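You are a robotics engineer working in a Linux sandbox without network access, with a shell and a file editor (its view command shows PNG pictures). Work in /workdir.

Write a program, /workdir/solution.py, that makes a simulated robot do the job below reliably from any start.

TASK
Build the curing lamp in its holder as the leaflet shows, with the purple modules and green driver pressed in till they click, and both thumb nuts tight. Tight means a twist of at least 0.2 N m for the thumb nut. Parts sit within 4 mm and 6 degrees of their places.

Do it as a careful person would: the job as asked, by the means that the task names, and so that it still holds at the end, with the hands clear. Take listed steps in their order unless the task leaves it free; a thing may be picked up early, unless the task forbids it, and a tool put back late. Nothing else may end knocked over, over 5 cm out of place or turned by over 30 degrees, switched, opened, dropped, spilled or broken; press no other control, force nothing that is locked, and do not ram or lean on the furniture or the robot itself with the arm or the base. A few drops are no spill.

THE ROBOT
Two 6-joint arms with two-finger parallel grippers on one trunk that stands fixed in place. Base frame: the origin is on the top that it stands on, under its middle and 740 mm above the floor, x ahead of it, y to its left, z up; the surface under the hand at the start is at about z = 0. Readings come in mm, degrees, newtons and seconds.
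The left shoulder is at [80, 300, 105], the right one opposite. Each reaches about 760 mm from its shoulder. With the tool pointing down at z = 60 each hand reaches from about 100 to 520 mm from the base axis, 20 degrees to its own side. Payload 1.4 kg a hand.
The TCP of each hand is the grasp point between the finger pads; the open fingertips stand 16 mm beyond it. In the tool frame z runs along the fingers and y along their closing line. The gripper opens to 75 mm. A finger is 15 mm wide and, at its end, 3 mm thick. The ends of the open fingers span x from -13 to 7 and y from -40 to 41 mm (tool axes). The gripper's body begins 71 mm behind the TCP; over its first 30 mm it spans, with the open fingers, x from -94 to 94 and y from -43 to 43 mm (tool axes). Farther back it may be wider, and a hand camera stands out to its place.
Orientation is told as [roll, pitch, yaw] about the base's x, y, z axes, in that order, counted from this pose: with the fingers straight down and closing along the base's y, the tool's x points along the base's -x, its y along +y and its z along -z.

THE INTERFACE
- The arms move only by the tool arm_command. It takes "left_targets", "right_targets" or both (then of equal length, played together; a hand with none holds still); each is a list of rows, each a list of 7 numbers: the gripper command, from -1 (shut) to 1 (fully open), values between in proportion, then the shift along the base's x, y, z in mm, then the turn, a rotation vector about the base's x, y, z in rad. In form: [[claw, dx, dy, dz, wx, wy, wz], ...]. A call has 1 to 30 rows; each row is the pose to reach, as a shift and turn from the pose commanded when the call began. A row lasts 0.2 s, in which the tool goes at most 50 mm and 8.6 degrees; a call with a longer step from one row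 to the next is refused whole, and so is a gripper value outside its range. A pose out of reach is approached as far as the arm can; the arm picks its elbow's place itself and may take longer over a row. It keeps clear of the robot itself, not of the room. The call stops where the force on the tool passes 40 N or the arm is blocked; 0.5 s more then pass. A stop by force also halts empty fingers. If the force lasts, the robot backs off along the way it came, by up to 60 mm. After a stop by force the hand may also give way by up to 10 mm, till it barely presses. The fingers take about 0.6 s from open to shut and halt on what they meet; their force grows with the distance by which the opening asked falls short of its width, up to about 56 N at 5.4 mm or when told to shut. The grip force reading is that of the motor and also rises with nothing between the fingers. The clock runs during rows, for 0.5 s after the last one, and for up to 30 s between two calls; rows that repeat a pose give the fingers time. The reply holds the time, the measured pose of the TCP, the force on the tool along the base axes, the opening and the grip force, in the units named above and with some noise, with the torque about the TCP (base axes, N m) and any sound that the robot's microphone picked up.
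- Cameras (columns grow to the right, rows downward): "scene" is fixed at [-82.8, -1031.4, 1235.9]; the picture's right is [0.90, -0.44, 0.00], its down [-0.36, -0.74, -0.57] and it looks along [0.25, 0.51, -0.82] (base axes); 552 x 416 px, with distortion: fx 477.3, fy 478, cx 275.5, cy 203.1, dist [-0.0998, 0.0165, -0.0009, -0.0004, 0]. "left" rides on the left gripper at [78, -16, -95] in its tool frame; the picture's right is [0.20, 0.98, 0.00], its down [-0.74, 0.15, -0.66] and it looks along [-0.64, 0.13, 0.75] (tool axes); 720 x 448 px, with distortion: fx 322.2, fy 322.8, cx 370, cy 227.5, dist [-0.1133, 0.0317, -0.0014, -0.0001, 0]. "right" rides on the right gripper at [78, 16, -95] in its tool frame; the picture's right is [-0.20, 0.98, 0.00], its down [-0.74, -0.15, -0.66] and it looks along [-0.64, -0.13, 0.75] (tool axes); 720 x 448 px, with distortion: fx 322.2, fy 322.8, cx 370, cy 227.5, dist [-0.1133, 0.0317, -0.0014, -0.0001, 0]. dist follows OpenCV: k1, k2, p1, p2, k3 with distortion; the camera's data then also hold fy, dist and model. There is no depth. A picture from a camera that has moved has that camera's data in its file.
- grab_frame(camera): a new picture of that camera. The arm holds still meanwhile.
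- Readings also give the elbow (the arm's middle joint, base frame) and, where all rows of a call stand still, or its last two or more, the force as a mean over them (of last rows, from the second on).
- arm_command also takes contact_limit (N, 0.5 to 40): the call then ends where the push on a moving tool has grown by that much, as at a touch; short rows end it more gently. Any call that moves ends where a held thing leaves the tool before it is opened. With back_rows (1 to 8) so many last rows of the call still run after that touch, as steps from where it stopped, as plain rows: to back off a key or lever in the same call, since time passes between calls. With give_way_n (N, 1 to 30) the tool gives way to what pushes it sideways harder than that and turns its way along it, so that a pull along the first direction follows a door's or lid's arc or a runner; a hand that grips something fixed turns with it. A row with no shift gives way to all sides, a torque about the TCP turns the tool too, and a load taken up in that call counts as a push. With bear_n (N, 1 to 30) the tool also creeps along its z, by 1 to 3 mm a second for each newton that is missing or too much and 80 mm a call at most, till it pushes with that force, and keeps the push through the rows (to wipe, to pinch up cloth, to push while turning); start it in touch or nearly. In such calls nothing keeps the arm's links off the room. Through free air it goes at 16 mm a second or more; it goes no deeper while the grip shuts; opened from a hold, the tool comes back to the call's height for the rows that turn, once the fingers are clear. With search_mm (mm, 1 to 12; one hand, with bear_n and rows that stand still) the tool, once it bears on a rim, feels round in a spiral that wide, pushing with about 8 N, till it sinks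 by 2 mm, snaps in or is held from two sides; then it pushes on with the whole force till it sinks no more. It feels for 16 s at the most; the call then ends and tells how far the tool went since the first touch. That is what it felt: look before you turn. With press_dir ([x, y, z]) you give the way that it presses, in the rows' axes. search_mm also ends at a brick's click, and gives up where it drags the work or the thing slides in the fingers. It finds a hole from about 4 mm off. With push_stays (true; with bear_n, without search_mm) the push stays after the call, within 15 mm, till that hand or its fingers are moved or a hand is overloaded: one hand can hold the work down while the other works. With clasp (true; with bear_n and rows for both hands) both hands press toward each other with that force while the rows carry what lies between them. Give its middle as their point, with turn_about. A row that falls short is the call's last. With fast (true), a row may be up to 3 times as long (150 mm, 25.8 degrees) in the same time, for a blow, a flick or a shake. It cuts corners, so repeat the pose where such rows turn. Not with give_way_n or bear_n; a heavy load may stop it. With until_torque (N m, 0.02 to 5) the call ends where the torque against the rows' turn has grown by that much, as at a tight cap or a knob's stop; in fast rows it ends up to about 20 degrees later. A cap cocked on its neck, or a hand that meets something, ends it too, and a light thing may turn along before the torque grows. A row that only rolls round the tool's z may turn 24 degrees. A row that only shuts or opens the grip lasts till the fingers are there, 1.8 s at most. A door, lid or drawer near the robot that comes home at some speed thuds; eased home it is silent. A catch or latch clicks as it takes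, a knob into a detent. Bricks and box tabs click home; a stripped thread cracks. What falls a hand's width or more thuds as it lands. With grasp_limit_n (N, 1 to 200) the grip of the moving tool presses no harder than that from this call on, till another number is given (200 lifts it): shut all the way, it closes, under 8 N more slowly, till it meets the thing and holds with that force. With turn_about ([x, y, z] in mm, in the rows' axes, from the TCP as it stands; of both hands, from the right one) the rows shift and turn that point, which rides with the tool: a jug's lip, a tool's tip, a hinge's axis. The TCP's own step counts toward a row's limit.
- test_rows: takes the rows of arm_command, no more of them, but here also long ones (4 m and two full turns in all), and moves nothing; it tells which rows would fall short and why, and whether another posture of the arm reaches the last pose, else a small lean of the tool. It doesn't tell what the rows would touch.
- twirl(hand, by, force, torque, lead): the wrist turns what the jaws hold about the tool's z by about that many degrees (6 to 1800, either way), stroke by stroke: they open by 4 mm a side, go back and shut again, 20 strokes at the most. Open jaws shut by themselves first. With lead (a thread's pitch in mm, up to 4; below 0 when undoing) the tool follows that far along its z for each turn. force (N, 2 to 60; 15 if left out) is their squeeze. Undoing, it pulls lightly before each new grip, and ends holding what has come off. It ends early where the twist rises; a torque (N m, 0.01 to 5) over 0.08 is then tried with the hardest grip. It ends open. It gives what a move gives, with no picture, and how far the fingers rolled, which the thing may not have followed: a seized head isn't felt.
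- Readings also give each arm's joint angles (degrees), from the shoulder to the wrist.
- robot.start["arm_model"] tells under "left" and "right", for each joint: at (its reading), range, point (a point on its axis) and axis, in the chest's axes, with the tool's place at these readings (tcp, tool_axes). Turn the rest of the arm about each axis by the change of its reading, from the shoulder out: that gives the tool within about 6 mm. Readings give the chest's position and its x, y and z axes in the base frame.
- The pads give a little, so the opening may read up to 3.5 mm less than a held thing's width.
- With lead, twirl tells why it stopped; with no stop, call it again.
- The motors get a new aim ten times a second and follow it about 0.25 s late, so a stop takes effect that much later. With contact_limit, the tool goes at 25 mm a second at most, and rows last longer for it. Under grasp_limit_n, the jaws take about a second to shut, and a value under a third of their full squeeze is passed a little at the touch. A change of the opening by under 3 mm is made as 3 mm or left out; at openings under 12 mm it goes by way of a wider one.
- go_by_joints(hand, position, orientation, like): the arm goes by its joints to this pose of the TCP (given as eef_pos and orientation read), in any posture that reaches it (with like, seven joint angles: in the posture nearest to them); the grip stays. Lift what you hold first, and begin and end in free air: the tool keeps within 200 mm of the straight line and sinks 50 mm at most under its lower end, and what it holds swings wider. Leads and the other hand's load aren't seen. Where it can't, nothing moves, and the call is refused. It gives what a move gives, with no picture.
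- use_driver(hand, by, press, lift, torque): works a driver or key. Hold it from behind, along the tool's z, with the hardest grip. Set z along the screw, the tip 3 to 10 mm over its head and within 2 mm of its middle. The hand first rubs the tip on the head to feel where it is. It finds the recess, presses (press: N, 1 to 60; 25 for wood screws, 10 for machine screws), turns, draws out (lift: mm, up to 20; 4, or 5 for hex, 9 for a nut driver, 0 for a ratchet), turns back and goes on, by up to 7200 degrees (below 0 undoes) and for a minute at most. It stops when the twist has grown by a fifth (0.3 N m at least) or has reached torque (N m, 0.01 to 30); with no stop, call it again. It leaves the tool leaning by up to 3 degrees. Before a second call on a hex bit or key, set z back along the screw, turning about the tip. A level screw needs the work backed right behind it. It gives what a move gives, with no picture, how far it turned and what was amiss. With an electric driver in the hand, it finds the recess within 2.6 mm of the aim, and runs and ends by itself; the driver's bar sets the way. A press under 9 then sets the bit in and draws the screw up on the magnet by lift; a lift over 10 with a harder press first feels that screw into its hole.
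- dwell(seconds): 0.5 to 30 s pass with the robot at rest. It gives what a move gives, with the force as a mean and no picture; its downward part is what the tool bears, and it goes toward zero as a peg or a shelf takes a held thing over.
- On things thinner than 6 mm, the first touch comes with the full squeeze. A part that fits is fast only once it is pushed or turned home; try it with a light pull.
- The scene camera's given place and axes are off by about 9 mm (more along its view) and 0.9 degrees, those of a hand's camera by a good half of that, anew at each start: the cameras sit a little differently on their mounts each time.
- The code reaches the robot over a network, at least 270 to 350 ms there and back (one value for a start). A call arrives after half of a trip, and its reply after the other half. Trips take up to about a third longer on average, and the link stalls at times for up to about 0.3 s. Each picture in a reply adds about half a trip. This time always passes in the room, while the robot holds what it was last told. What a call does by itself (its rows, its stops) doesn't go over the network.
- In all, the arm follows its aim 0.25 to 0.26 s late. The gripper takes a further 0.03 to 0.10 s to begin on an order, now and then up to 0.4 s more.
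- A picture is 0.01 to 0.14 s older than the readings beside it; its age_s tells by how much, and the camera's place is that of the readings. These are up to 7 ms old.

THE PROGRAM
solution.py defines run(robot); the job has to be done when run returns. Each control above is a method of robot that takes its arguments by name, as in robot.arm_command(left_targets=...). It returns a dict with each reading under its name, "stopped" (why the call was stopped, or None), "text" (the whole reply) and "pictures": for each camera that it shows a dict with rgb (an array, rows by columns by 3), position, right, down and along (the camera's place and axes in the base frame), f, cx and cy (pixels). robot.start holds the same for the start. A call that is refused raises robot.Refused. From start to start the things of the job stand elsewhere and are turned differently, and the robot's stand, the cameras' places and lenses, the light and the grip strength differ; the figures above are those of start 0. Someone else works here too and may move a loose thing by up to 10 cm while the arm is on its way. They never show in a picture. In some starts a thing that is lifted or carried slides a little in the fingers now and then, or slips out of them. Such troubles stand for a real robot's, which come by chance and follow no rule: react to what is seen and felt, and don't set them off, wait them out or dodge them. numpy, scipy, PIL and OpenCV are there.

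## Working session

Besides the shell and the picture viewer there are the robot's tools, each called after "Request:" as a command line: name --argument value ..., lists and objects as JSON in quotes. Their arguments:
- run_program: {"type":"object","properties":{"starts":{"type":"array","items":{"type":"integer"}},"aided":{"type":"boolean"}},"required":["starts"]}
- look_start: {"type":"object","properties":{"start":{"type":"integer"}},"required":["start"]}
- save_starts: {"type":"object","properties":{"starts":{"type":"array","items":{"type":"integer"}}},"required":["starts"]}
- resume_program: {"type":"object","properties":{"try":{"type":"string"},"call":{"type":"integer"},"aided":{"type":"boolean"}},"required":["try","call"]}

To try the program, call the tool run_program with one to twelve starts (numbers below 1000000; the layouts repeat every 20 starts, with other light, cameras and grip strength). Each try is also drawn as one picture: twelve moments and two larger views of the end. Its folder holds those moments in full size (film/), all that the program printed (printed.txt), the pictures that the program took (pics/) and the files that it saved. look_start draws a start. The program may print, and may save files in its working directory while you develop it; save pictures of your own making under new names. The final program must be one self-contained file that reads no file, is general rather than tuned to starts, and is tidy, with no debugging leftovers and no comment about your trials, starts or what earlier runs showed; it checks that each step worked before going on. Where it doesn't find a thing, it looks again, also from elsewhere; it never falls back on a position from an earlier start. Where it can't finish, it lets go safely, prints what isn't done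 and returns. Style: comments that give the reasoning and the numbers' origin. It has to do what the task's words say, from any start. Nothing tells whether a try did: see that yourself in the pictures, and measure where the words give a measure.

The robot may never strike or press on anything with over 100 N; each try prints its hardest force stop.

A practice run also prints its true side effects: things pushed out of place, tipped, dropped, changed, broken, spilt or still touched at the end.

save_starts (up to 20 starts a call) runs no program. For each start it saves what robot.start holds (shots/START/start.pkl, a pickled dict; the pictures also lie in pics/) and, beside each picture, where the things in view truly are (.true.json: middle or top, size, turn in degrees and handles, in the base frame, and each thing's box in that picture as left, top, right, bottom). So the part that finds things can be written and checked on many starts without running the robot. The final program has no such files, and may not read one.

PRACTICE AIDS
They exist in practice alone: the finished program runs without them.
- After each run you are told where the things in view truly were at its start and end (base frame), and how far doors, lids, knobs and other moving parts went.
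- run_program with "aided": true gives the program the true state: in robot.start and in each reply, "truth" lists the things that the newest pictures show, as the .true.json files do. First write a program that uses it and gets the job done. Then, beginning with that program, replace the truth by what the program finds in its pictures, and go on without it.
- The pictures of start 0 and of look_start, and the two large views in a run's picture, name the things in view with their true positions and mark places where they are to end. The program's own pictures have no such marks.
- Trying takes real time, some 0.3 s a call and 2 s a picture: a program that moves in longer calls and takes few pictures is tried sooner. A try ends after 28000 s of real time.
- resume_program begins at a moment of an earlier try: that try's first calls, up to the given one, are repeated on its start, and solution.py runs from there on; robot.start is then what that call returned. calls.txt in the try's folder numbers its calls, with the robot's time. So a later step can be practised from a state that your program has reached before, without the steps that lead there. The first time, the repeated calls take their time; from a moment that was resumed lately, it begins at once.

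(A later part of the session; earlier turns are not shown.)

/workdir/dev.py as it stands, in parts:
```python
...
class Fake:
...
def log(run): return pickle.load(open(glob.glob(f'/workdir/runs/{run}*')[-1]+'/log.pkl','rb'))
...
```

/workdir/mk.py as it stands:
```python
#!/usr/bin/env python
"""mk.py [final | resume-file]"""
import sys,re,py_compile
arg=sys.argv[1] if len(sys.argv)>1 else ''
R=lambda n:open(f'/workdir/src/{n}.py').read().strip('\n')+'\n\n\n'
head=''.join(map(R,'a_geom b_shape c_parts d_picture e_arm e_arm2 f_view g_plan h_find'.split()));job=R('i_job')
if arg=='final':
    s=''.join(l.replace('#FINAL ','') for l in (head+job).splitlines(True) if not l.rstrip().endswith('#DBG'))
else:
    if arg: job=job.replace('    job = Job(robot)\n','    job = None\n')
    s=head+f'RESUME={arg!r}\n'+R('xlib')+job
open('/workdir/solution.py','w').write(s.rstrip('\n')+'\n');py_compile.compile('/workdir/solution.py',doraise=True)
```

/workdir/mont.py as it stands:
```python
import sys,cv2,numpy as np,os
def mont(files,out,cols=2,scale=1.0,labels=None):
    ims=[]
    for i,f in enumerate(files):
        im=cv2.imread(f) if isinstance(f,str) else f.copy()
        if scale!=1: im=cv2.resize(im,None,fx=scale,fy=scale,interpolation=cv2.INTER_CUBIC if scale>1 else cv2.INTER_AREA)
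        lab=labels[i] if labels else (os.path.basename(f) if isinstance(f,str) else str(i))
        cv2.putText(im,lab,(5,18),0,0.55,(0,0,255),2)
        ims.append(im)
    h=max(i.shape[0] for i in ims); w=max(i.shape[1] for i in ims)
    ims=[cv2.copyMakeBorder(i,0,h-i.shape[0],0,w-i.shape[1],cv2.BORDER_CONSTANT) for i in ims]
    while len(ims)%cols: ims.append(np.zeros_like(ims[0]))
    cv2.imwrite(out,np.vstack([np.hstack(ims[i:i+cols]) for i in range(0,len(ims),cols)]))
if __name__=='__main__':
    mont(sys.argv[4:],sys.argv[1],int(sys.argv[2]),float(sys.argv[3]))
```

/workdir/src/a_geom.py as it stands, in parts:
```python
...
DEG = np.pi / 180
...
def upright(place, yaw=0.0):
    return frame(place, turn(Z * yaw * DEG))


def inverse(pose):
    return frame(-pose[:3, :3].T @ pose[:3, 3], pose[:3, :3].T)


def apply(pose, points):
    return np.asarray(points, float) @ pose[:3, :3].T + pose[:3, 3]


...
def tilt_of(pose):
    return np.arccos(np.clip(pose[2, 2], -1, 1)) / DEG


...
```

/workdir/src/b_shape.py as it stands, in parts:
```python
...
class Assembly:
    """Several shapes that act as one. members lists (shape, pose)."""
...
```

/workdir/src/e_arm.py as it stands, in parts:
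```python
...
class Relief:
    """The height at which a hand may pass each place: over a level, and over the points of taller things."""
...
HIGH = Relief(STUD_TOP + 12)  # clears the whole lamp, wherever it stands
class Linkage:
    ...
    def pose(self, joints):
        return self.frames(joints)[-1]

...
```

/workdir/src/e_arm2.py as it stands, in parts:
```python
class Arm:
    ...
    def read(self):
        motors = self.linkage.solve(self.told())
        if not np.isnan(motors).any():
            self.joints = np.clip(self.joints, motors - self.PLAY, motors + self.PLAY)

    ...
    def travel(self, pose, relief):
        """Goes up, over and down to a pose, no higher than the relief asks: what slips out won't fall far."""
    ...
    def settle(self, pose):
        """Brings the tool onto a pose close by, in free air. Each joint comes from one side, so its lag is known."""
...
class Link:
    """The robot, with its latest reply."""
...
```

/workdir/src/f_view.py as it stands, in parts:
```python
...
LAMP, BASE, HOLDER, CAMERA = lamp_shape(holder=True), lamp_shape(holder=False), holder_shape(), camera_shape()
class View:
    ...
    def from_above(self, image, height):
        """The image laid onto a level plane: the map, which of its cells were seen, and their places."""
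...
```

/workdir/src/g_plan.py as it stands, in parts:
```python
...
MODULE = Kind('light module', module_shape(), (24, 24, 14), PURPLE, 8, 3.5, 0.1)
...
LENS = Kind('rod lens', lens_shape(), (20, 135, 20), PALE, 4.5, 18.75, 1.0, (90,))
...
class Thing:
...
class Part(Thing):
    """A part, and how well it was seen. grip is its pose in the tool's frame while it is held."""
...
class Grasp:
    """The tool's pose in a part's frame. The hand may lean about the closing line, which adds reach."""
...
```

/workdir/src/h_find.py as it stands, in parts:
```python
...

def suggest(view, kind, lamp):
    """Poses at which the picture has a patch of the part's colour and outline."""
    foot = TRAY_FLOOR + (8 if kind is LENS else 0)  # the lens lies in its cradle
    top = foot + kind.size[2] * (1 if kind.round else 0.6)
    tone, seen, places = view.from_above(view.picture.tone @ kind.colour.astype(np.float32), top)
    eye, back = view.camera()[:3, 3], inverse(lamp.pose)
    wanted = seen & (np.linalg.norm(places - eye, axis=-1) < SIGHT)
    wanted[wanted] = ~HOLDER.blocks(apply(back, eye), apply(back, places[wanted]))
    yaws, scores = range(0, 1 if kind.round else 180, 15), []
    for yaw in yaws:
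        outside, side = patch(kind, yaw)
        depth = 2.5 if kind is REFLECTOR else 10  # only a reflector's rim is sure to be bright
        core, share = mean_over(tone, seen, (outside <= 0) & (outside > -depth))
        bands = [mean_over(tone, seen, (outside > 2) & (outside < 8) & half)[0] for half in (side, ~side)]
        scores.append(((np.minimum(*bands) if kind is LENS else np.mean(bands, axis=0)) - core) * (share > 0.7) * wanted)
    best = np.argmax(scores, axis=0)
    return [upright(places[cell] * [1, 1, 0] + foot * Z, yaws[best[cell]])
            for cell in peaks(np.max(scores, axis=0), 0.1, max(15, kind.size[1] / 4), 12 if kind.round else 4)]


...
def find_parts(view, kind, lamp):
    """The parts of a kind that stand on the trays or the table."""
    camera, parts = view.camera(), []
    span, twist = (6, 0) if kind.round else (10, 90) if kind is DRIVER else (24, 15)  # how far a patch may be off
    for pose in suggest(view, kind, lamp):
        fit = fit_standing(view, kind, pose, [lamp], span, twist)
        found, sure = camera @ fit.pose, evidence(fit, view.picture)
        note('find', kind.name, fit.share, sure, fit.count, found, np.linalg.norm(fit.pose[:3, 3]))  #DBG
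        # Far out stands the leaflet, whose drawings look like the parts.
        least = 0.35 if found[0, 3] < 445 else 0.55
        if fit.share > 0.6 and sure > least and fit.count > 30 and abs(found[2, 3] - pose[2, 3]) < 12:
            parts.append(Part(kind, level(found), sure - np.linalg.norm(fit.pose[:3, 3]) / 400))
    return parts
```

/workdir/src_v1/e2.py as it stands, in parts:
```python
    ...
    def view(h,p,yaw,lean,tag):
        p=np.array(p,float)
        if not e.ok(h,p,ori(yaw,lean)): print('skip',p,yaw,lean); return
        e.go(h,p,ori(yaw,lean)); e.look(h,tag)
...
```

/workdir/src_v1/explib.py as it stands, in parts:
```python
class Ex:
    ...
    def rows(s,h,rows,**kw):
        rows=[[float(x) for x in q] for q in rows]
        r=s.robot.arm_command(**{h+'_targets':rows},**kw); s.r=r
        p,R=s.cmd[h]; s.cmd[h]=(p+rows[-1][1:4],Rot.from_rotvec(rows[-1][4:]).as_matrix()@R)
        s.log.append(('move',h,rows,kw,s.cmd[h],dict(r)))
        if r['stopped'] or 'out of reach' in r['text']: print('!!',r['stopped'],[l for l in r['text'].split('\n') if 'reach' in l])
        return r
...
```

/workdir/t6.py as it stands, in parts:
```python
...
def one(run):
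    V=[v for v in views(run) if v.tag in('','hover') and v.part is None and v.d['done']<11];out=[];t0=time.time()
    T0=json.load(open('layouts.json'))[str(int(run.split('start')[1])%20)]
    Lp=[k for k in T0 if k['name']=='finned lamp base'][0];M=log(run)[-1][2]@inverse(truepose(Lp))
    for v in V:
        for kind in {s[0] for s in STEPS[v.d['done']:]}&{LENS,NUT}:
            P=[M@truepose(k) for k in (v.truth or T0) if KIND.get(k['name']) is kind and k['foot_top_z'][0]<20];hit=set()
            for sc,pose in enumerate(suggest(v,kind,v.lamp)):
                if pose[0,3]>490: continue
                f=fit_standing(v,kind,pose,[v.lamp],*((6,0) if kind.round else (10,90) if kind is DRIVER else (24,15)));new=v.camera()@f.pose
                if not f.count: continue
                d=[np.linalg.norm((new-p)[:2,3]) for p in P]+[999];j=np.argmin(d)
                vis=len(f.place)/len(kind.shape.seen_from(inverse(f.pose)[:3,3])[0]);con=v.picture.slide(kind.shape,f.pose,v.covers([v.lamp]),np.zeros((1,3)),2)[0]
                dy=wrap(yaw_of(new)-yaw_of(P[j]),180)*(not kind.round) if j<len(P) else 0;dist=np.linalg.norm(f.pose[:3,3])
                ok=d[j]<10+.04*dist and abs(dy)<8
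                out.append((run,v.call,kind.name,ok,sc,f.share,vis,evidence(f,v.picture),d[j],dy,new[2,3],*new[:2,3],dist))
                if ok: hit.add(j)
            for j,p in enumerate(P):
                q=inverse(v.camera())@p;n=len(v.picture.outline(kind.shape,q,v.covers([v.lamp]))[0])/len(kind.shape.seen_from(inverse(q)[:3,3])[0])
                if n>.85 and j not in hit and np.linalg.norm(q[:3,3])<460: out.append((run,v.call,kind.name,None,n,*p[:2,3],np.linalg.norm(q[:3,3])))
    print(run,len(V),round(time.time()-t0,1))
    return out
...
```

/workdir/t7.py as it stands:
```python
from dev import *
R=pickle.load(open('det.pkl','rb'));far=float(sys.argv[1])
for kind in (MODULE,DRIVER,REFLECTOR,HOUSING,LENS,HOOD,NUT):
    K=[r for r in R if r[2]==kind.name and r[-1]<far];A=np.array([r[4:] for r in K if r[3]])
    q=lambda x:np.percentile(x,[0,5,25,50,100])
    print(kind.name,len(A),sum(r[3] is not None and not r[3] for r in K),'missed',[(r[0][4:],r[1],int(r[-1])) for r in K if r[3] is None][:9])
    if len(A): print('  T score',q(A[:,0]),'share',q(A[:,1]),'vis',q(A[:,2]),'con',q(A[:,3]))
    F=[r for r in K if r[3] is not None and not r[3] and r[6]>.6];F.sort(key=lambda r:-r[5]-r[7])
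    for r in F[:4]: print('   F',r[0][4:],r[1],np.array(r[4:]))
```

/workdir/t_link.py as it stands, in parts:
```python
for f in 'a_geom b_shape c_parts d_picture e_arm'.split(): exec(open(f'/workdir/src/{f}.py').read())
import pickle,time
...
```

View /workdir/v/a.png

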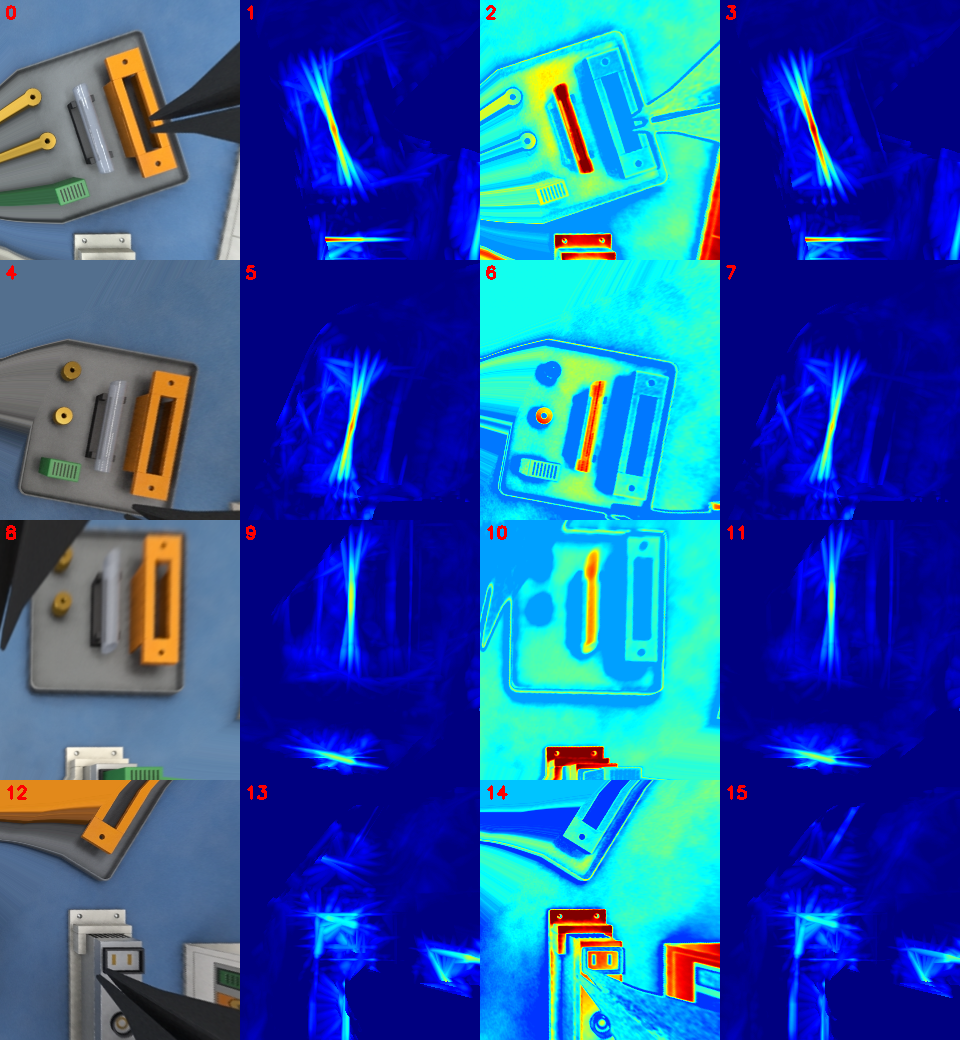

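```bash
cd /workdir && cat > ed.py <<'E'
def sub(f,a,b):
    s=open(f'/workdir/src/{f}.py').read();assert s.count(a)==1,(f,a,s.count(a));open(f'/workdir/src/{f}.py','w').write(s.replace(a,b))
def between(f,a,b,new):
    s=open(f'/workdir/src/{f}.py').read();i=s.index(a);j=s.index(b,i) if b else len(s);open(f'/workdir/src/{f}.py','w').write(s[:i]+new+s[j:])
E
python - <<'E'
from ed import *
sub('h_find','''def suggest(view''','''def unlikeness(view, kind):
    """A picture that is low where the colour is the part's."""
    tone = view.picture.tone
    if kind is not LENS:
        return tone @ kind.colour.astype(np.float32)
    # The lens is light and faintly blue. Dark things beside a strip mustn't make it count as light.
    light = tone.mean(axis=2)
    return np.minimum(2 * np.abs(tone[..., 2] - tone[..., 0] - 0.15), 0.25) - np.maximum(light, np.median(light[view.clear > 0.5]) - 0.1)


def suggest(view''')
sub('h_find',"view.from_above(view.picture.tone @ kind.colour.astype(np.float32), top)","view.from_above(unlikeness(view, kind), top)")
sub('h_find',"fit.share > 0.6 and sure","fit.share > (0.75 if kind is LENS else 0.6) and sure")
E
sed -i "s/&{LENS,NUT}/\&{LENS}/" t6.py;  time (OMP_NUM_THREADS=1 timeout 400 python t6.py 020_start20 020_start25 020_start29 020_start38; python t7.py 480) 2>&1 | grep -A6 "rod lens"; cat > t15.py <<'E'
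from dev import *
L=log('020_start20');link=Link(Fake(L[0][1]));a=link.arms[0];rows=[]
def call(c,**k):
    rows.extend(k['right_targets']);r=np.array([[0]*7]+k['right_targets']);d=np.diff(r,axis=0);print(len(d),np.linalg.norm(d[:,1:4],axis=1).max(),np.linalg.norm(d[:,4:],axis=1).max()/DEG);return dict(stopped=None,text='')
link.call=call
lamp=Thing(Assembly((BASE,np.eye(4))),upright((310,-300,0)))
P=Part(MODULE,None);g=Grasp(MODULE,0,0);P.grip=inverse(g.pose)
a.travel(upright((210,85,4),70)@g.pose,HIGH);a.load=P
snd=a.send
def send(p,*x,**k):
    print(np.array([np.r_[a.pose(q)[:3,3],tilt_of(a.pose(q)@P.grip)] for q in p]).round().T);return snd(p,*x,**k)
a.send=send;t=time.time()
a.travel(upright((310,-315,70),0)@g.pose,Relief(60,apply(lamp.pose,lamp.shape.points)));print(time.time()-t)
a.joints=a.aim;a.settle(upright((310,-315,52),0)@g.pose)
E
python t15.py; ./mk.py
```

```text
rod lens 12 192 missed [('start25', 3, 304), ('start25', 5, 332), ('start25', 298, 302)]
  T score [0. 0. 0. 0. 1.] share [0.83 0.84 0.85 0.9  1.  ] vis [0.51 0.58 0.96 1.   1.  ] con [0.   0.   0.27 0.56 0.85]
   F start25 5 [   0.      0.93    1.      0.75   24.02    0.04   10.7   290.75 -326.69  325.89]
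   F start25 3 [   0.      0.82    1.      0.64   23.89    0.43    3.9   294.54 -327.18  308.1 ]
   F start25 298 [   0.      0.75    1.      0.43   22.98   -0.52   10.16  291.36 -327.75  300.15]
   F start25 14 [   0.      0.93    0.84    0.     28.84    0.23   16.46  284.28 -322.52  378.81]
hood 0 0 missed []
21 36.75181262749367 6.411993110032073
[[ 210.  210.  210.  210.  213.  220.  226.  233.  239.  246.  252.  258.  262.  267.  273.  278.  283.  288.  293.  298.  302.  307.  310.  310.  310.  310.  310.]
 [  85.   85.   85.   85.   72.   46.   20.   -6.  -32.  -58.  -83. -106. -124. -144. -166. -187. -207. -226. -246. -265. -284. -304. -315. -315. -315. -315. -315.]
 [  40.   64.   87.   99.   99.   99.   99.   99.   99.   99.   99.  111.  130.  145.  152.  152.  152.  152.  145.  144.  142.  145.  152.  143.  123.  104.   94.]
 [   0.    0.    0.    1.    0.    0.    0.    0.    0.    0.    0.    0.    0.    0.    0.    0.    0.    0.    0.    0.    0.    0.    0.    0.    0.    0.    0.]]
27 26.732579486884543 4.674189727793577
0.08795285224914551
[[ 310.  310.  310.  308.  308.  308.  309.  309.  309.  309.  309.]
 [-316. -316. -316. -316. -316. -316. -315. -315. -315. -315. -315.]
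 [  90.   86.   86.   81.   79.   78.   77.   76.   75.   73.   73.]
 [   1.    1.    1.    1.    0.    0.    0.    0.    0.    1.    1.]]
11 5.785841483915715 1.241389589599755
[[ 310.  310.  308.  308.  308.  309.  309.  309.  309.  309.]
 [-316. -316. -316. -316. -316. -315. -315. -315. -315. -315.]
 [  86.   86.   81.   79.   78.   77.   76.   75.   73.   73.]
 [   1.    1.    1.    0.    0.    0.    0.    0.    1.    1.]]
10 5.785838601024056 1.7897210545882936
real	1m26.721s
user	2m34.688s
sys	0m3.035s
```

Request:
run_program --starts '[40,41,42,43,44,46,47,48,52,53,57,58]' --aided true

```text
start 40: the program ran to its end; ended at 920 s after 339 calls; force stops 0; side effects: cl hood is still touched; picture: runs/024_start40/film.png
truly, at the start (base frame, mm): reflector middle [297.0, 132.0, 18.0], turned -109.0 degrees; reflector middle [275.0, 66.0, 18.0], turned -109.0 degrees; reflector middle [252.0, -1.0, 18.0], turned -109.0 degrees; lamp housing middle [345.0, 42.0, 32.0], turned -109.0 degrees; rod lens middle [322.0, -670.0, 22.0], turned 1.0 degrees; glare hood middle [393.0, -669.0, 16.0], turned -89.0 degrees; light module middle [234.0, 154.0, 11.0], turned -109.0 degrees; light module middle [211.0, 87.0, 11.0], turned -109.0 degrees; light module middle [189.0, 21.0, 11.0], turned -109.0 degrees; thumb nut middle [252.0, -677.0, 12.0], turned -89.0 degrees; thumb nut middle [254.0, -747.0, 12.0], turned -89.0 degrees; driver block middle [255.0, -597.0, 22.0], turned -89.0 degrees; finned lamp base middle [310.0, -300.0, 60.0], turned -90.0 degrees; leaflet middle [618.0, -400.0, 133.0], turned -76.0 degrees; kitting tray middle [282.0, 63.0, 7.0], turned -109.0 degrees; lens cradle middle [322.0, -670.0, 12.0], turned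 -89.0 degrees
truly, at the end (base frame, mm): reflector middle [309.0, -235.0, 65.0], turned 162.0 degrees; reflector middle [309.0, -315.0, 65.0], turned 176.0 degrees; reflector middle [310.0, -275.0, 65.0], turned -169.0 degrees; lamp housing middle [311.0, -274.0, 74.0], turned -90.0 degrees; rod lens middle [311.0, -273.0, 92.0], turned -138.0 degrees; glare hood middle [311.0, -246.0, 115.0], turned 90.0 degrees; light module middle [310.0, -235.0, 53.0], turned 161.0 degrees; light module middle [310.0, -315.0, 53.0], turned -110.0 degrees; light module middle [310.0, -275.0, 53.0], turned -95.0 degrees; thumb nut middle [252.0, -677.0, 12.0], turned -89.0 degrees; thumb nut middle [254.0, -747.0, 12.0], turned -89.0 degrees; driver block middle [310.0, -400.0, 64.0], turned -90.0 degrees; finned lamp base middle [310.0, -300.0, 60.0], turned -90.0 degrees; leaflet middle [618.0, -400.0, 133.0], turned -76.0 degrees; kitting tray middle [282.0, 63.0, 7.0], turned -109.0 degrees; lens cradle middle [322.0, -670.0, 12.0], turned -89.0 degrees
Not done, as the hood does not go in: hood, thumb nut, thumb nut
left 3 call 339 t 919.3 cpu 231

start 41: the program ran to its end; ended at 1041 s after 280 calls; force stops 1, the hardest at 40 N; side effects: none; picture: runs/024_start41/film.png
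truly, at the start (base frame, mm): reflector middle [244.0, 84.0, 18.0], turned -60.0 degrees; reflector middle [279.0, 24.0, 18.0], turned -60.0 degrees; reflector middle [314.0, -37.0, 18.0], turned -60.0 degrees; lamp housing middle [343.0, 61.0, 32.0], turned -60.0 degrees; rod lens middle [279.0, -649.0, 22.0], turned -2.0 degrees; glare hood middle [350.0, -652.0, 16.0], turned -93.0 degrees; light module middle [186.0, 51.0, 11.0], turned -60.0 degrees; light module middle [221.0, -10.0, 11.0], turned -60.0 degrees; light module middle [256.0, -71.0, 11.0], turned -60.0 degrees; thumb nut middle [209.0, -650.0, 12.0], turned -93.0 degrees; thumb nut middle [206.0, -720.0, 12.0], turned -93.0 degrees; driver block middle [218.0, -571.0, 22.0], turned -93.0 degrees; finned lamp base middle [310.0, -300.0, 60.0], turned -90.0 degrees; leaflet middle [604.0, -257.0, 133.0], turned -89.0 degrees; kitting tray middle [286.0, 28.0, 7.0], turned -60.0 degrees; lens cradle middle [279.0, -649.0, 12.0], turned -93.0 degrees
truly, at the end (base frame, mm): reflector middle [310.0, -314.0, 65.0], turned -45.0 degrees; reflector middle [309.0, -274.0, 65.0], turned -150.0 degrees; lamp housing middle [346.0, 60.0, 32.0], turned -60.0 degrees; rod lens middle [279.0, -649.0, 22.0], turned -2.0 degrees; glare hood middle [350.0, -652.0, 16.0], turned -93.0 degrees; thumb nut middle [209.0, -650.0, 12.0], turned -93.0 degrees; thumb nut middle [206.0, -720.0, 12.0], turned -93.0 degrees; driver block middle [310.0, -400.0, 64.0], turned -90.0 degrees; lens cradle middle [279.0, -649.0, 12.0], turned -93.0 degrees; kitting tray middle [284.0, -649.0, 7.0], turned -93.0 degrees; finned lamp base middle [310.0, -300.0, 60.0], turned -90.0 degrees
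Not done, as no reflector was found: reflector, housing, rod lens, hood, thumb nut, thumb nut
left 6 call 279 t 1026.1 cpu 595

start 42: the program ran to its end; ended at 991 s after 402 calls; force stops 0; side effects: none; picture: runs/024_start42/film.png
truly, at the start (base frame, mm): reflector middle [331.0, 313.0, 18.0], turned -106.0 degrees; reflector middle [311.0, 246.0, 18.0], turned -106.0 degrees; reflector middle [292.0, 179.0, 18.0], turned -106.0 degrees; lamp housing middle [382.0, 225.0, 32.0], turned -106.0 degrees; rod lens middle [307.0, -425.0, 22.0], turned -14.0 degrees; glare hood middle [376.0, -443.0, 16.0], turned -104.0 degrees; light module middle [267.0, 332.0, 11.0], turned -106.0 degrees; light module middle [247.0, 265.0, 11.0], turned -106.0 degrees; light module middle [227.0, 198.0, 11.0], turned -106.0 degrees; thumb nut middle [238.0, -413.0, 12.0], turned -104.0 degrees; thumb nut middle [221.0, -481.0, 12.0], turned -104.0 degrees; driver block middle [262.0, -337.0, 22.0], turned -104.0 degrees; kitting tray middle [319.0, 244.0, 7.0], turned -106.0 degrees; lens cradle middle [307.0, -425.0, 12.0], turned -104.0 degrees; kitting tray middle [312.0, -427.0, 7.0], turned -104.0 degrees; finned lamp base middle [310.0, -100.0, 60.0], turned -90.0 degrees
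truly, at the end (base frame, mm): lamp housing middle [312.0, -74.0, 74.0], turned 90.0 degrees; rod lens middle [312.0, -73.0, 92.0], turned -180.0 degrees; glare hood middle [312.0, -73.0, 95.0], turned 90.0 degrees; thumb nut middle [311.0, 4.0, 115.0], turned 165.0 degrees; thumb nut middle [311.0, -152.0, 115.0], turned -116.0 degrees; driver block middle [311.0, -199.0, 64.0], turned -90.0 degrees; lens cradle middle [307.0, -425.0, 12.0], turned -104.0 degrees; kitting tray middle [312.0, -427.0, 7.0], turned -104.0 degrees; kitting tray middle [319.0, 244.0, 7.0], turned -106.0 degrees; finned lamp base middle [311.0, -99.0, 60.0], turned -90.0 degrees
left 0 call 401 t 986.7 cpu 230

start 43: the program ran to its end; ended at 760 s after 270 calls; force stops 0; side effects: cl housing is still touched; picture: runs/024_start43/film.png
truly, at the start (base frame, mm): reflector middle [266.0, 125.0, 18.0], turned -71.0 degrees; reflector middle [288.0, 58.0, 18.0], turned -71.0 degrees; lamp housing middle [358.0, 82.0, 32.0], turned -71.0 degrees; rod lens middle [272.0, -625.0, 22.0], turned -23.0 degrees; glare hood middle [337.0, -653.0, 16.0], turned -113.0 degrees; light module middle [202.0, 104.0, 11.0], turned -71.0 degrees; light module middle [225.0, 37.0, 11.0], turned -71.0 degrees; light module middle [247.0, -29.0, 11.0], turned -71.0 degrees; thumb nut middle [205.0, -602.0, 12.0], turned -113.0 degrees; thumb nut middle [178.0, -667.0, 12.0], turned -113.0 degrees; driver block middle [241.0, -531.0, 22.0], turned -113.0 degrees; finned lamp base middle [310.0, -300.0, 60.0], turned -90.0 degrees; leaflet middle [615.0, -311.0, 133.0], turned -79.0 degrees; kitting tray middle [296.0, 61.0, 7.0], turned -71.0 degrees; lens cradle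 middle [272.0, -625.0, 12.0], turned -113.0 degrees; kitting tray middle [276.0, -627.0, 7.0], turned -113.0 degrees
truly, at the end (base frame, mm): reflector middle [309.0, -316.0, 65.0], turned 49.0 degrees; reflector middle [309.0, -275.0, 65.0], turned -11.0 degrees; reflector middle [309.0, -236.0, 65.0], turned -131.0 degrees; lamp housing middle [307.0, -274.0, 134.0], turned -91.0 degrees; rod lens middle [272.0, -625.0, 22.0], turned -22.0 degrees; glare hood middle [337.0, -653.0, 16.0], turned -113.0 degrees; light module middle [309.0, -236.0, 53.0], turned -146.0 degrees; light module middle [310.0, -316.0, 53.0], turned -25.0 degrees; light module middle [310.0, -276.0, 53.0], turned 4.0 degrees; thumb nut middle [205.0, -602.0, 12.0], turned -113.0 degrees; thumb nut middle [178.0, -667.0, 12.0], turned -113.0 degrees; driver block middle [310.0, -401.0, 64.0], turned -90.0 degrees; finned lamp base middle [310.0, -301.0, 60.0], turned -90.0 degrees; leaflet middle [615.0, -311.0, 133.0], turned -79.0 degrees; kitting tray middle [296.0, 61.0, 7.0], turned -71.0 degrees; lens cradle middle [272.0, -625.0, 12.0], turned -113.0 degrees
Not done, as the housing does not go in: housing, rod lens, hood, thumb nut, thumb nut
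left 5 call 270 t 759.9 cpu 233

start 44: the program ran to its end; ended at 1072 s after 463 calls; force stops 0; side effects: none; picture: runs/024_start44/film.png
truly, at the start (base frame, mm): reflector middle [315.0, 379.0, 18.0], turned -103.0 degrees; reflector middle [299.0, 311.0, 18.0], turned -103.0 degrees; reflector middle [282.0, 243.0, 18.0], turned -103.0 degrees; lamp housing middle [371.0, 294.0, 32.0], turned -103.0 degrees; rod lens middle [308.0, -360.0, 22.0], turned 3.0 degrees; glare hood middle [379.0, -356.0, 16.0], turned -87.0 degrees; light module middle [250.0, 395.0, 11.0], turned -103.0 degrees; light module middle [234.0, 327.0, 11.0], turned -103.0 degrees; light module middle [217.0, 259.0, 11.0], turned -103.0 degrees; thumb nut middle [239.0, -368.0, 12.0], turned -87.0 degrees; thumb nut middle [242.0, -438.0, 12.0], turned -87.0 degrees; driver block middle [240.0, -288.0, 22.0], turned -87.0 degrees; kitting tray middle [306.0, 309.0, 7.0], turned -103.0 degrees; lens cradle middle [308.0, -360.0, 12.0], turned -87.0 degrees; kitting tray middle [313.0, -360.0, 7.0], turned -87.0 degrees; leaflet middle [629.0, -113.0, 133.0], turned -75.0 degrees
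truly, at the end (base frame, mm): lamp housing middle [310.0, 25.0, 74.0], turned 90.0 degrees; rod lens middle [310.0, 25.0, 92.0], turned 180.0 degrees; glare hood middle [311.0, 26.0, 95.0], turned 90.0 degrees; thumb nut middle [311.0, 104.0, 115.0], turned -81.0 degrees; thumb nut middle [310.0, -52.0, 115.0], turned -42.0 degrees; driver block middle [309.0, -99.0, 64.0], turned -90.0 degrees; lens cradle middle [307.0, -360.0, 12.0], turned -87.0 degrees; kitting tray middle [313.0, -360.0, 7.0], turned -87.0 degrees; kitting tray middle [306.0, 309.0, 7.0], turned -103.0 degrees
left 0 call 462 t 1067.8 cpu 284

start 46: the program ran to its end; ended at 988 s after 398 calls; force stops 0; side effects: none; picture: runs/024_start46/film.png
truly, at the start (base frame, mm): reflector middle [257.0, 104.0, 18.0], turned -69.0 degrees; reflector middle [282.0, 39.0, 18.0], turned -69.0 degrees; reflector middle [307.0, -27.0, 18.0], turned -69.0 degrees; lamp housing middle [351.0, 65.0, 32.0], turned -69.0 degrees; rod lens middle [271.0, -613.0, 22.0], turned -1.0 degrees; glare hood middle [342.0, -615.0, 16.0], turned -91.0 degrees; light module middle [195.0, 80.0, 11.0], turned -69.0 degrees; light module middle [219.0, 15.0, 11.0], turned -69.0 degrees; light module middle [244.0, -51.0, 11.0], turned -69.0 degrees; thumb nut middle [201.0, -617.0, 12.0], turned -91.0 degrees; thumb nut middle [199.0, -687.0, 12.0], turned -91.0 degrees; driver block middle [207.0, -537.0, 22.0], turned -91.0 degrees; finned lamp base middle [310.0, -300.0, 60.0], turned -90.0 degrees; leaflet middle [642.0, -352.0, 133.0], turned -90.0 degrees; kitting tray middle [290.0, 41.0, 7.0], turned -69.0 degrees; lens cradle middle [271.0, -613.0, 12.0], turned -91.0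 degrees
truly, at the end (base frame, mm): reflector middle [311.0, -274.0, 65.0], turned -159.0 degrees; reflector middle [311.0, -314.0, 65.0], turned -39.0 degrees; reflector middle [311.0, -234.0, 65.0], turned -128.0 degrees; lamp housing middle [311.0, -275.0, 74.0], turned -90.0 degrees; rod lens middle [310.0, -274.0, 92.0], turned 0.0 degrees; glare hood middle [311.0, -274.0, 95.0], turned 90.0 degrees; light module middle [311.0, -234.0, 53.0], turned -99.0 degrees; light module middle [310.0, -314.0, 53.0], turned -97.0 degrees; light module middle [310.0, -274.0, 53.0], turned -84.0 degrees; thumb nut middle [311.0, -196.0, 115.0], turned -79.0 degrees; thumb nut middle [310.0, -352.0, 115.0], turned -109.0 degrees; driver block middle [309.0, -399.0, 64.0], turned -91.0 degrees; lens cradle middle [270.0, -613.0, 12.0], turned -91.0 degrees; kitting tray middle [276.0, -613.0, 7.0], turned -91.0 degrees; finned lamp base middle [310.0, -299.0, 60.0], turned -90.0 degrees
left 0 call 397 t 981.2 cpu 233

start 47: the program ran to its end; ended at 915 s after 386 calls; force stops 0; side effects: none; picture: runs/024_start47/film.png
truly, at the start (base frame, mm): reflector middle [227.0, 71.0, 18.0], turned -69.0 degrees; reflector middle [252.0, 6.0, 18.0], turned -69.0 degrees; reflector middle [278.0, -59.0, 18.0], turned -69.0 degrees; lamp housing middle [321.0, 33.0, 32.0], turned -69.0 degrees; rod lens middle [287.0, -637.0, 22.0], turned -27.0 degrees; glare hood middle [350.0, -670.0, 16.0], turned -117.0 degrees; light module middle [164.0, 47.0, 11.0], turned -69.0 degrees; light module middle [190.0, -18.0, 11.0], turned -69.0 degrees; light module middle [215.0, -84.0, 11.0], turned -69.0 degrees; thumb nut middle [223.0, -610.0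, 12.0], turned -117.0 degrees; thumb nut middle [191.0, -672.0, 12.0], turned -117.0 degrees; driver block middle [264.0, -541.0, 22.0], turned -117.0 degrees; finned lamp base middle [310.0, -300.0, 60.0], turned -90.0 degrees; leaflet middle [620.0, -396.0, 133.0], turned -103.0 degrees; kitting tray middle [260.0, 9.0, 7.0], turned -69.0 degrees; lens cradle middle [287.0, -637.0, 12.0], turned -117.0 degrees
truly, at the end (base frame, mm): reflector middle [311.0, -313.0, 65.0], turned -9.0 degrees; reflector middle [311.0, -233.0, 65.0], turned -129.0 degrees; lamp housing middle [311.0, -275.0, 74.0], turned -90.0 degrees; rod lens middle [312.0, -274.0, 92.0], turned 180.0 degrees; glare hood middle [312.0, -274.0, 95.0], turned -90.0 degrees; light module middle [311.0, -274.0, 53.0], turned -100.0 degrees; light module middle [311.0, -314.0, 53.0], turned -130.0 degrees; thumb nut middle [311.0, -196.0, 115.0], turned -75.0 degrees; thumb nut middle [311.0, -352.0, 115.0], turned -89.0 degrees; driver block middle [311.0, -399.0, 64.0], turned -90.0 degrees; lens cradle middle [287.0, -637.0, 12.0], turned -117.0 degrees; kitting tray middle [292.0, -639.0, 7.0], turned -117.0 degrees; finned lamp base middle [311.0, -299.0, 60.0], turned -90.0 degrees; leaflet middle [620.0, -396.0, 133.0], turned -103.0 degrees
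left 0 call 385 t 908.2 cpu 168

start 48: the program ran to its end; ended at 958 s after 394 calls; force stops 0; side effects: none; picture: runs/024_start48/film.png
truly, at the start (base frame, mm): reflector middle [325.0, 128.0, 18.0], turned -90.0 degrees; reflector middle [325.0, 58.0, 18.0], turned -90.0 degrees; reflector middle [325.0, -12.0, 18.0], turned -90.0 degrees; lamp housing middle [399.0, 58.0, 32.0], turned -90.0 degrees; rod lens middle [248.0, -657.0, 22.0], turned 29.0 degrees; glare hood middle [311.0, -623.0, 16.0], turned -61.0 degrees; light module middle [258.0, 128.0, 11.0], turned -90.0 degrees; light module middle [258.0, 58.0, 11.0], turned -90.0 degrees; light module middle [258.0, -12.0, 11.0], turned -90.0 degrees; thumb nut middle [189.0, -695.0, 12.0], turned -61.0 degrees; thumb nut middle [223.0, -756.0, 12.0], turned -61.0 degrees; driver block middle [155.0, -622.0, 22.0], turned -61.0 degrees; finned lamp base middle [310.0, -300.0, 60.0], turned -90.0 degrees; leaflet middle [621.0, -207.0, 133.0], turned -94.0 degrees; kitting tray middle [333.0, 58.0, 7.0], turned -90.0 degrees; kitting tray middle [253.0, -655.0, 7.0], turned -61.0 degrees
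truly, at the end (base frame, mm): reflector middle [311.0, -235.0, 65.0], turned -166.0 degrees; reflector middle [311.0, -315.0, 65.0], turned -166.0 degrees; reflector middle [311.0, -275.0, 65.0], turned -166.0 degrees; lamp housing middle [311.0, -276.0, 74.0], turned -90.0 degrees; rod lens middle [311.0, -275.0, 92.0], turned -180.0 degrees; glare hood middle [312.0, -275.0, 95.0], turned 90.0 degrees; light module middle [311.0, -235.0, 53.0], turned -137.0 degrees; light module middle [310.0, -315.0, 53.0], turned 104.0 degrees; light module middle [311.0, -275.0, 53.0], turned -1.0 degrees; thumb nut middle [311.0, -197.0, 115.0], turned -32.0 degrees; driver block middle [310.0, -400.0, 64.0], turned -91.0 degrees; lens cradle middle [249.0, -657.0, 12.0], turned -62.0 degrees; kitting tray middle [253.0, -655.0, 7.0], turned -61.0 degrees; finned lamp base middle [310.0, -300.0, 60.0], turned -90.0 degrees
left 0 call 393 t 950.6 cpu 251

start 52: the program ran to its end; ended at 1138 s after 429 calls; force stops 0; side effects: none; picture: runs/024_start52/film.png
truly, at the start (base frame, mm): reflector middle [323.0, 307.0, 18.0], turned -114.0 degrees; reflector middle [294.0, 243.0, 18.0], turned -114.0 degrees; reflector middle [266.0, 179.0, 18.0], turned -114.0 degrees; lamp housing middle [362.0, 213.0, 32.0], turned -114.0 degrees; rod lens middle [365.0, -449.0, 22.0], turned -2.0 degrees; glare hood middle [436.0, -452.0, 16.0], turned -92.0 degrees; light module middle [261.0, 334.0, 11.0], turned -114.0 degrees; light module middle [233.0, 270.0, 11.0], turned -114.0 degrees; light module middle [205.0, 205.0, 11.0], turned -114.0 degrees; thumb nut middle [295.0, -451.0, 12.0], turned -92.0 degrees; thumb nut middle [292.0,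 -521.0, 12.0], turned -92.0 degrees; driver block middle [303.0, -371.0, 22.0], turned -92.0 degrees; kitting tray middle [302.0, 240.0, 7.0], turned -114.0 degrees; lens cradle middle [365.0, -449.0, 12.0], turned -92.0 degrees; kitting tray middle [370.0, -449.0, 7.0], turned -92.0 degrees; finned lamp base middle [310.0, -100.0, 60.0], turned -90.0 degrees
truly, at the end (base frame, mm): lamp housing middle [310.0, -75.0, 74.0], turned 90.0 degrees; rod lens middle [310.0, -74.0, 92.0], turned 180.0 degrees; glare hood middle [309.0, -75.0, 95.0], turned 90.0 degrees; thumb nut middle [310.0, -153.0, 115.0], turned -62.0 degrees; thumb nut middle [310.0, 3.0, 115.0], turned -120.0 degrees; driver block middle [310.0, -200.0, 64.0], turned 90.0 degrees; lens cradle middle [365.0, -448.0, 12.0], turned -92.0 degrees; kitting tray middle [370.0, -449.0, 7.0], turned -92.0 degrees; kitting tray middle [302.0, 240.0, 7.0], turned -114.0 degrees
left 0 call 428 t 1133.2 cpu 306

start 53: the program ran to its end; ended at 1102 s after 431 calls; force stops 0; side effects: none; picture: runs/024_start53/film.png
truly, at the start (base frame, mm): reflector middle [306.0, 169.0, 18.0], turned -101.0 degrees; reflector middle [294.0, 100.0, 18.0], turned -101.0 degrees; reflector middle [281.0, 31.0, 18.0], turned -101.0 degrees; lamp housing middle [366.0, 86.0, 32.0], turned -101.0 degrees; rod lens middle [192.0, -613.0, 22.0], turned -18.0 degrees; glare hood middle [259.0, -635.0, 16.0], turned -108.0 degrees; light module middle [241.0, 181.0, 11.0], turned -101.0 degrees; light module middle [228.0, 112.0, 11.0], turned -101.0 degrees; light module middle [215.0, 43.0, 11.0], turned -101.0 degrees; thumb nut middle [123.0, -597.0, 12.0], turned -108.0 degrees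; thumb nut middle [102.0, -663.0, 12.0], turned -108.0 degrees; driver block middle [153.0, -522.0, 22.0], turned -108.0 degrees; finned lamp base middle [260.0, -250.0, 60.0], turned -90.0 degrees; leaflet middle [591.0, -268.0, 133.0], turned -85.0 degrees; kitting tray middle [301.0, 98.0, 7.0], turned -101.0 degrees; lens cradle middle [192.0, -613.0, 12.0], turned -108.0 degrees
truly, at the end (base frame, mm): lamp housing middle [262.0, -224.0, 74.0], turned -90.0 degrees; rod lens middle [262.0, -222.0, 92.0], turned -178.0 degrees; glare hood middle [262.0, -223.0, 95.0], turned 90.0 degrees; thumb nut middle [261.0, -146.0, 115.0], turned -88.0 degrees; thumb nut middle [261.0, -302.0, 115.0], turned -43.0 degrees; driver block middle [261.0, -349.0, 64.0], turned -90.0 degrees; lens cradle middle [192.0, -613.0, 12.0], turned -108.0 degrees; kitting tray middle [196.0, -615.0, 7.0], turned -108.0 degrees; finned lamp base middle [261.0, -249.0, 60.0], turned -90.0 degrees
left 0 call 429 t 1093.6 cpu 310

start 57: the program ran to its end; ended at 915 s after 384 calls; force stops 0; side effects: none; picture: runs/024_start57/film.png
truly, at the start (base frame, mm): reflector middle [269.0, 137.0, 18.0], turned -88.0 degrees; reflector middle [271.0, 67.0, 18.0], turned -88.0 degrees; reflector middle [274.0, -3.0, 18.0], turned -88.0 degrees; lamp housing middle [345.0, 69.0, 32.0], turned -88.0 degrees; rod lens middle [314.0, -663.0, 22.0], turned -5.0 degrees; glare hood middle [385.0, -669.0, 16.0], turned -95.0 degrees; light module middle [202.0, 134.0, 11.0], turned -88.0 degrees; light module middle [204.0, 64.0, 11.0], turned -88.0 degrees; light module middle [207.0, -5.0, 11.0], turned -88.0 degrees; thumb nut middle [244.0, -662.0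, 12.0], turned -95.0 degrees; thumb nut middle [238.0, -731.0, 12.0], turned -95.0 degrees; driver block middle [256.0, -582.0, 22.0], turned -95.0 degrees; finned lamp base middle [310.0, -300.0, 60.0], turned -90.0 degrees; leaflet middle [575.0, -274.0, 133.0], turned -103.0 degrees; kitting tray middle [279.0, 67.0, 7.0], turned -88.0 degrees; lens cradle middle [314.0, -663.0, 12.0], turned -95.0 degrees
truly, at the end (base frame, mm): reflector middle [310.0, -235.0, 65.0], turned -163.0 degrees; reflector middle [311.0, -315.0, 65.0], turned -163.0 degrees; reflector middle [311.0, -276.0, 65.0], turned -163.0 degrees; lamp housing middle [311.0, -276.0, 74.0], turned -90.0 degrees; rod lens middle [310.0, -277.0, 92.0], turned -178.0 degrees; glare hood middle [312.0, -275.0, 95.0], turned 90.0 degrees; light module middle [311.0, -235.0, 53.0], turned -134.0 degrees; light module middle [311.0, -315.0, 53.0], turned -88.0 degrees; light module middle [311.0, -275.0, 53.0], turned -74.0 degrees; thumb nut middle [311.0, -353.0, 115.0], turned 126.0 degrees; thumb nut middle [311.0, -197.0, 115.0], turned -160.0 degrees; driver block middle [310.0, -400.0, 64.0], turned -91.0 degrees; finned lamp base middle [311.0, -300.0, 60.0], turned -90.0 degrees; lens cradle middle [316.0, -663.0, 12.0], turned -95.0 degrees; kitting tray middle [319.0, -663.0, 7.0], turned -95.0 degrees
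left 0 call 383 t 908.1 cpu 232

start 58: the program ran to its end; ended at 1000 s after 351 calls; force stops 1, the hardest at 45 N; side effects: cl hood is still touched; picture: runs/024_start58/film.png
truly, at the start (base frame, mm): reflector middle [300.0, 447.0, 18.0], turned -100.0 degrees; reflector middle [288.0, 378.0, 18.0], turned -100.0 degrees; reflector middle [276.0, 309.0, 18.0], turned -100.0 degrees; lamp housing middle [361.0, 366.0, 32.0], turned -100.0 degrees; rod lens middle [318.0, -268.0, 22.0], turned 11.0 degrees; glare hood middle [387.0, -255.0, 16.0], turned -79.0 degrees; light module middle [234.0, 458.0, 11.0], turned -100.0 degrees; light module middle [222.0, 389.0, 11.0], turned -100.0 degrees; light module middle [210.0, 320.0, 11.0], turned -100.0 degrees; thumb nut middle [250.0, -286.0, 12.0], turned -79.0 degrees; thumb nut middle [263.0, -355.0, 12.0], turned -79.0 degrees; lens cradle middle [318.0, -268.0, 12.0], turned -79.0 degrees; kitting tray middle [323.0, -267.0, 7.0], turned -79.0 degrees; kitting tray middle [296.0, 377.0, 7.0], turned -100.0 degrees; finned lamp base middle [310.0, 50.0, 60.0], turned -90.0 degrees; leaflet middle [631.0, 59.0, 133.0], turned -92.0 degrees
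truly, at the end (base frame, mm): reflector middle [310.0, 35.0, 65.0], turned 21.0 degrees; reflector middle [310.0, 76.0, 65.0], turned 80.0 degrees; reflector middle [310.0, 115.0, 65.0], turned 50.0 degrees; lamp housing middle [309.0, 74.0, 74.0], turned 90.0 degrees; rod lens middle [309.0, 74.0, 92.0], turned -179.0 degrees; glare hood middle [314.0, 81.0, 113.0], turned 90.0 degrees; light module middle [310.0, 115.0, 53.0], turned 34.0 degrees; light module middle [310.0, 75.0, 53.0], turned 95.0 degrees; light module middle [310.0, 35.0, 53.0], turned 81.0 degrees; thumb nut middle [250.0, -286.0, 12.0], turned -79.0 degrees; thumb nut middle [263.0, -355.0, 12.0], turned -79.0 degrees; driver block middle [310.0, -50.0, 64.0], turned -90.0 degrees; finned lamp base middle [310.0, 50.0, 60.0], turned -90.0 degrees; kitting tray middle [296.0, 377.0, 7.0], turned -100.0 degrees; leaflet middle [631.0, 59.0, 133.0], turned -92.0 degrees; lens cradle middle [314.0, -268.0, 12.0], turned -81.0 degrees
Not done, as the hood does not go in: hood, thumb nut, thumb nut
left 3 call 351 t 999.8 cpu 276
```

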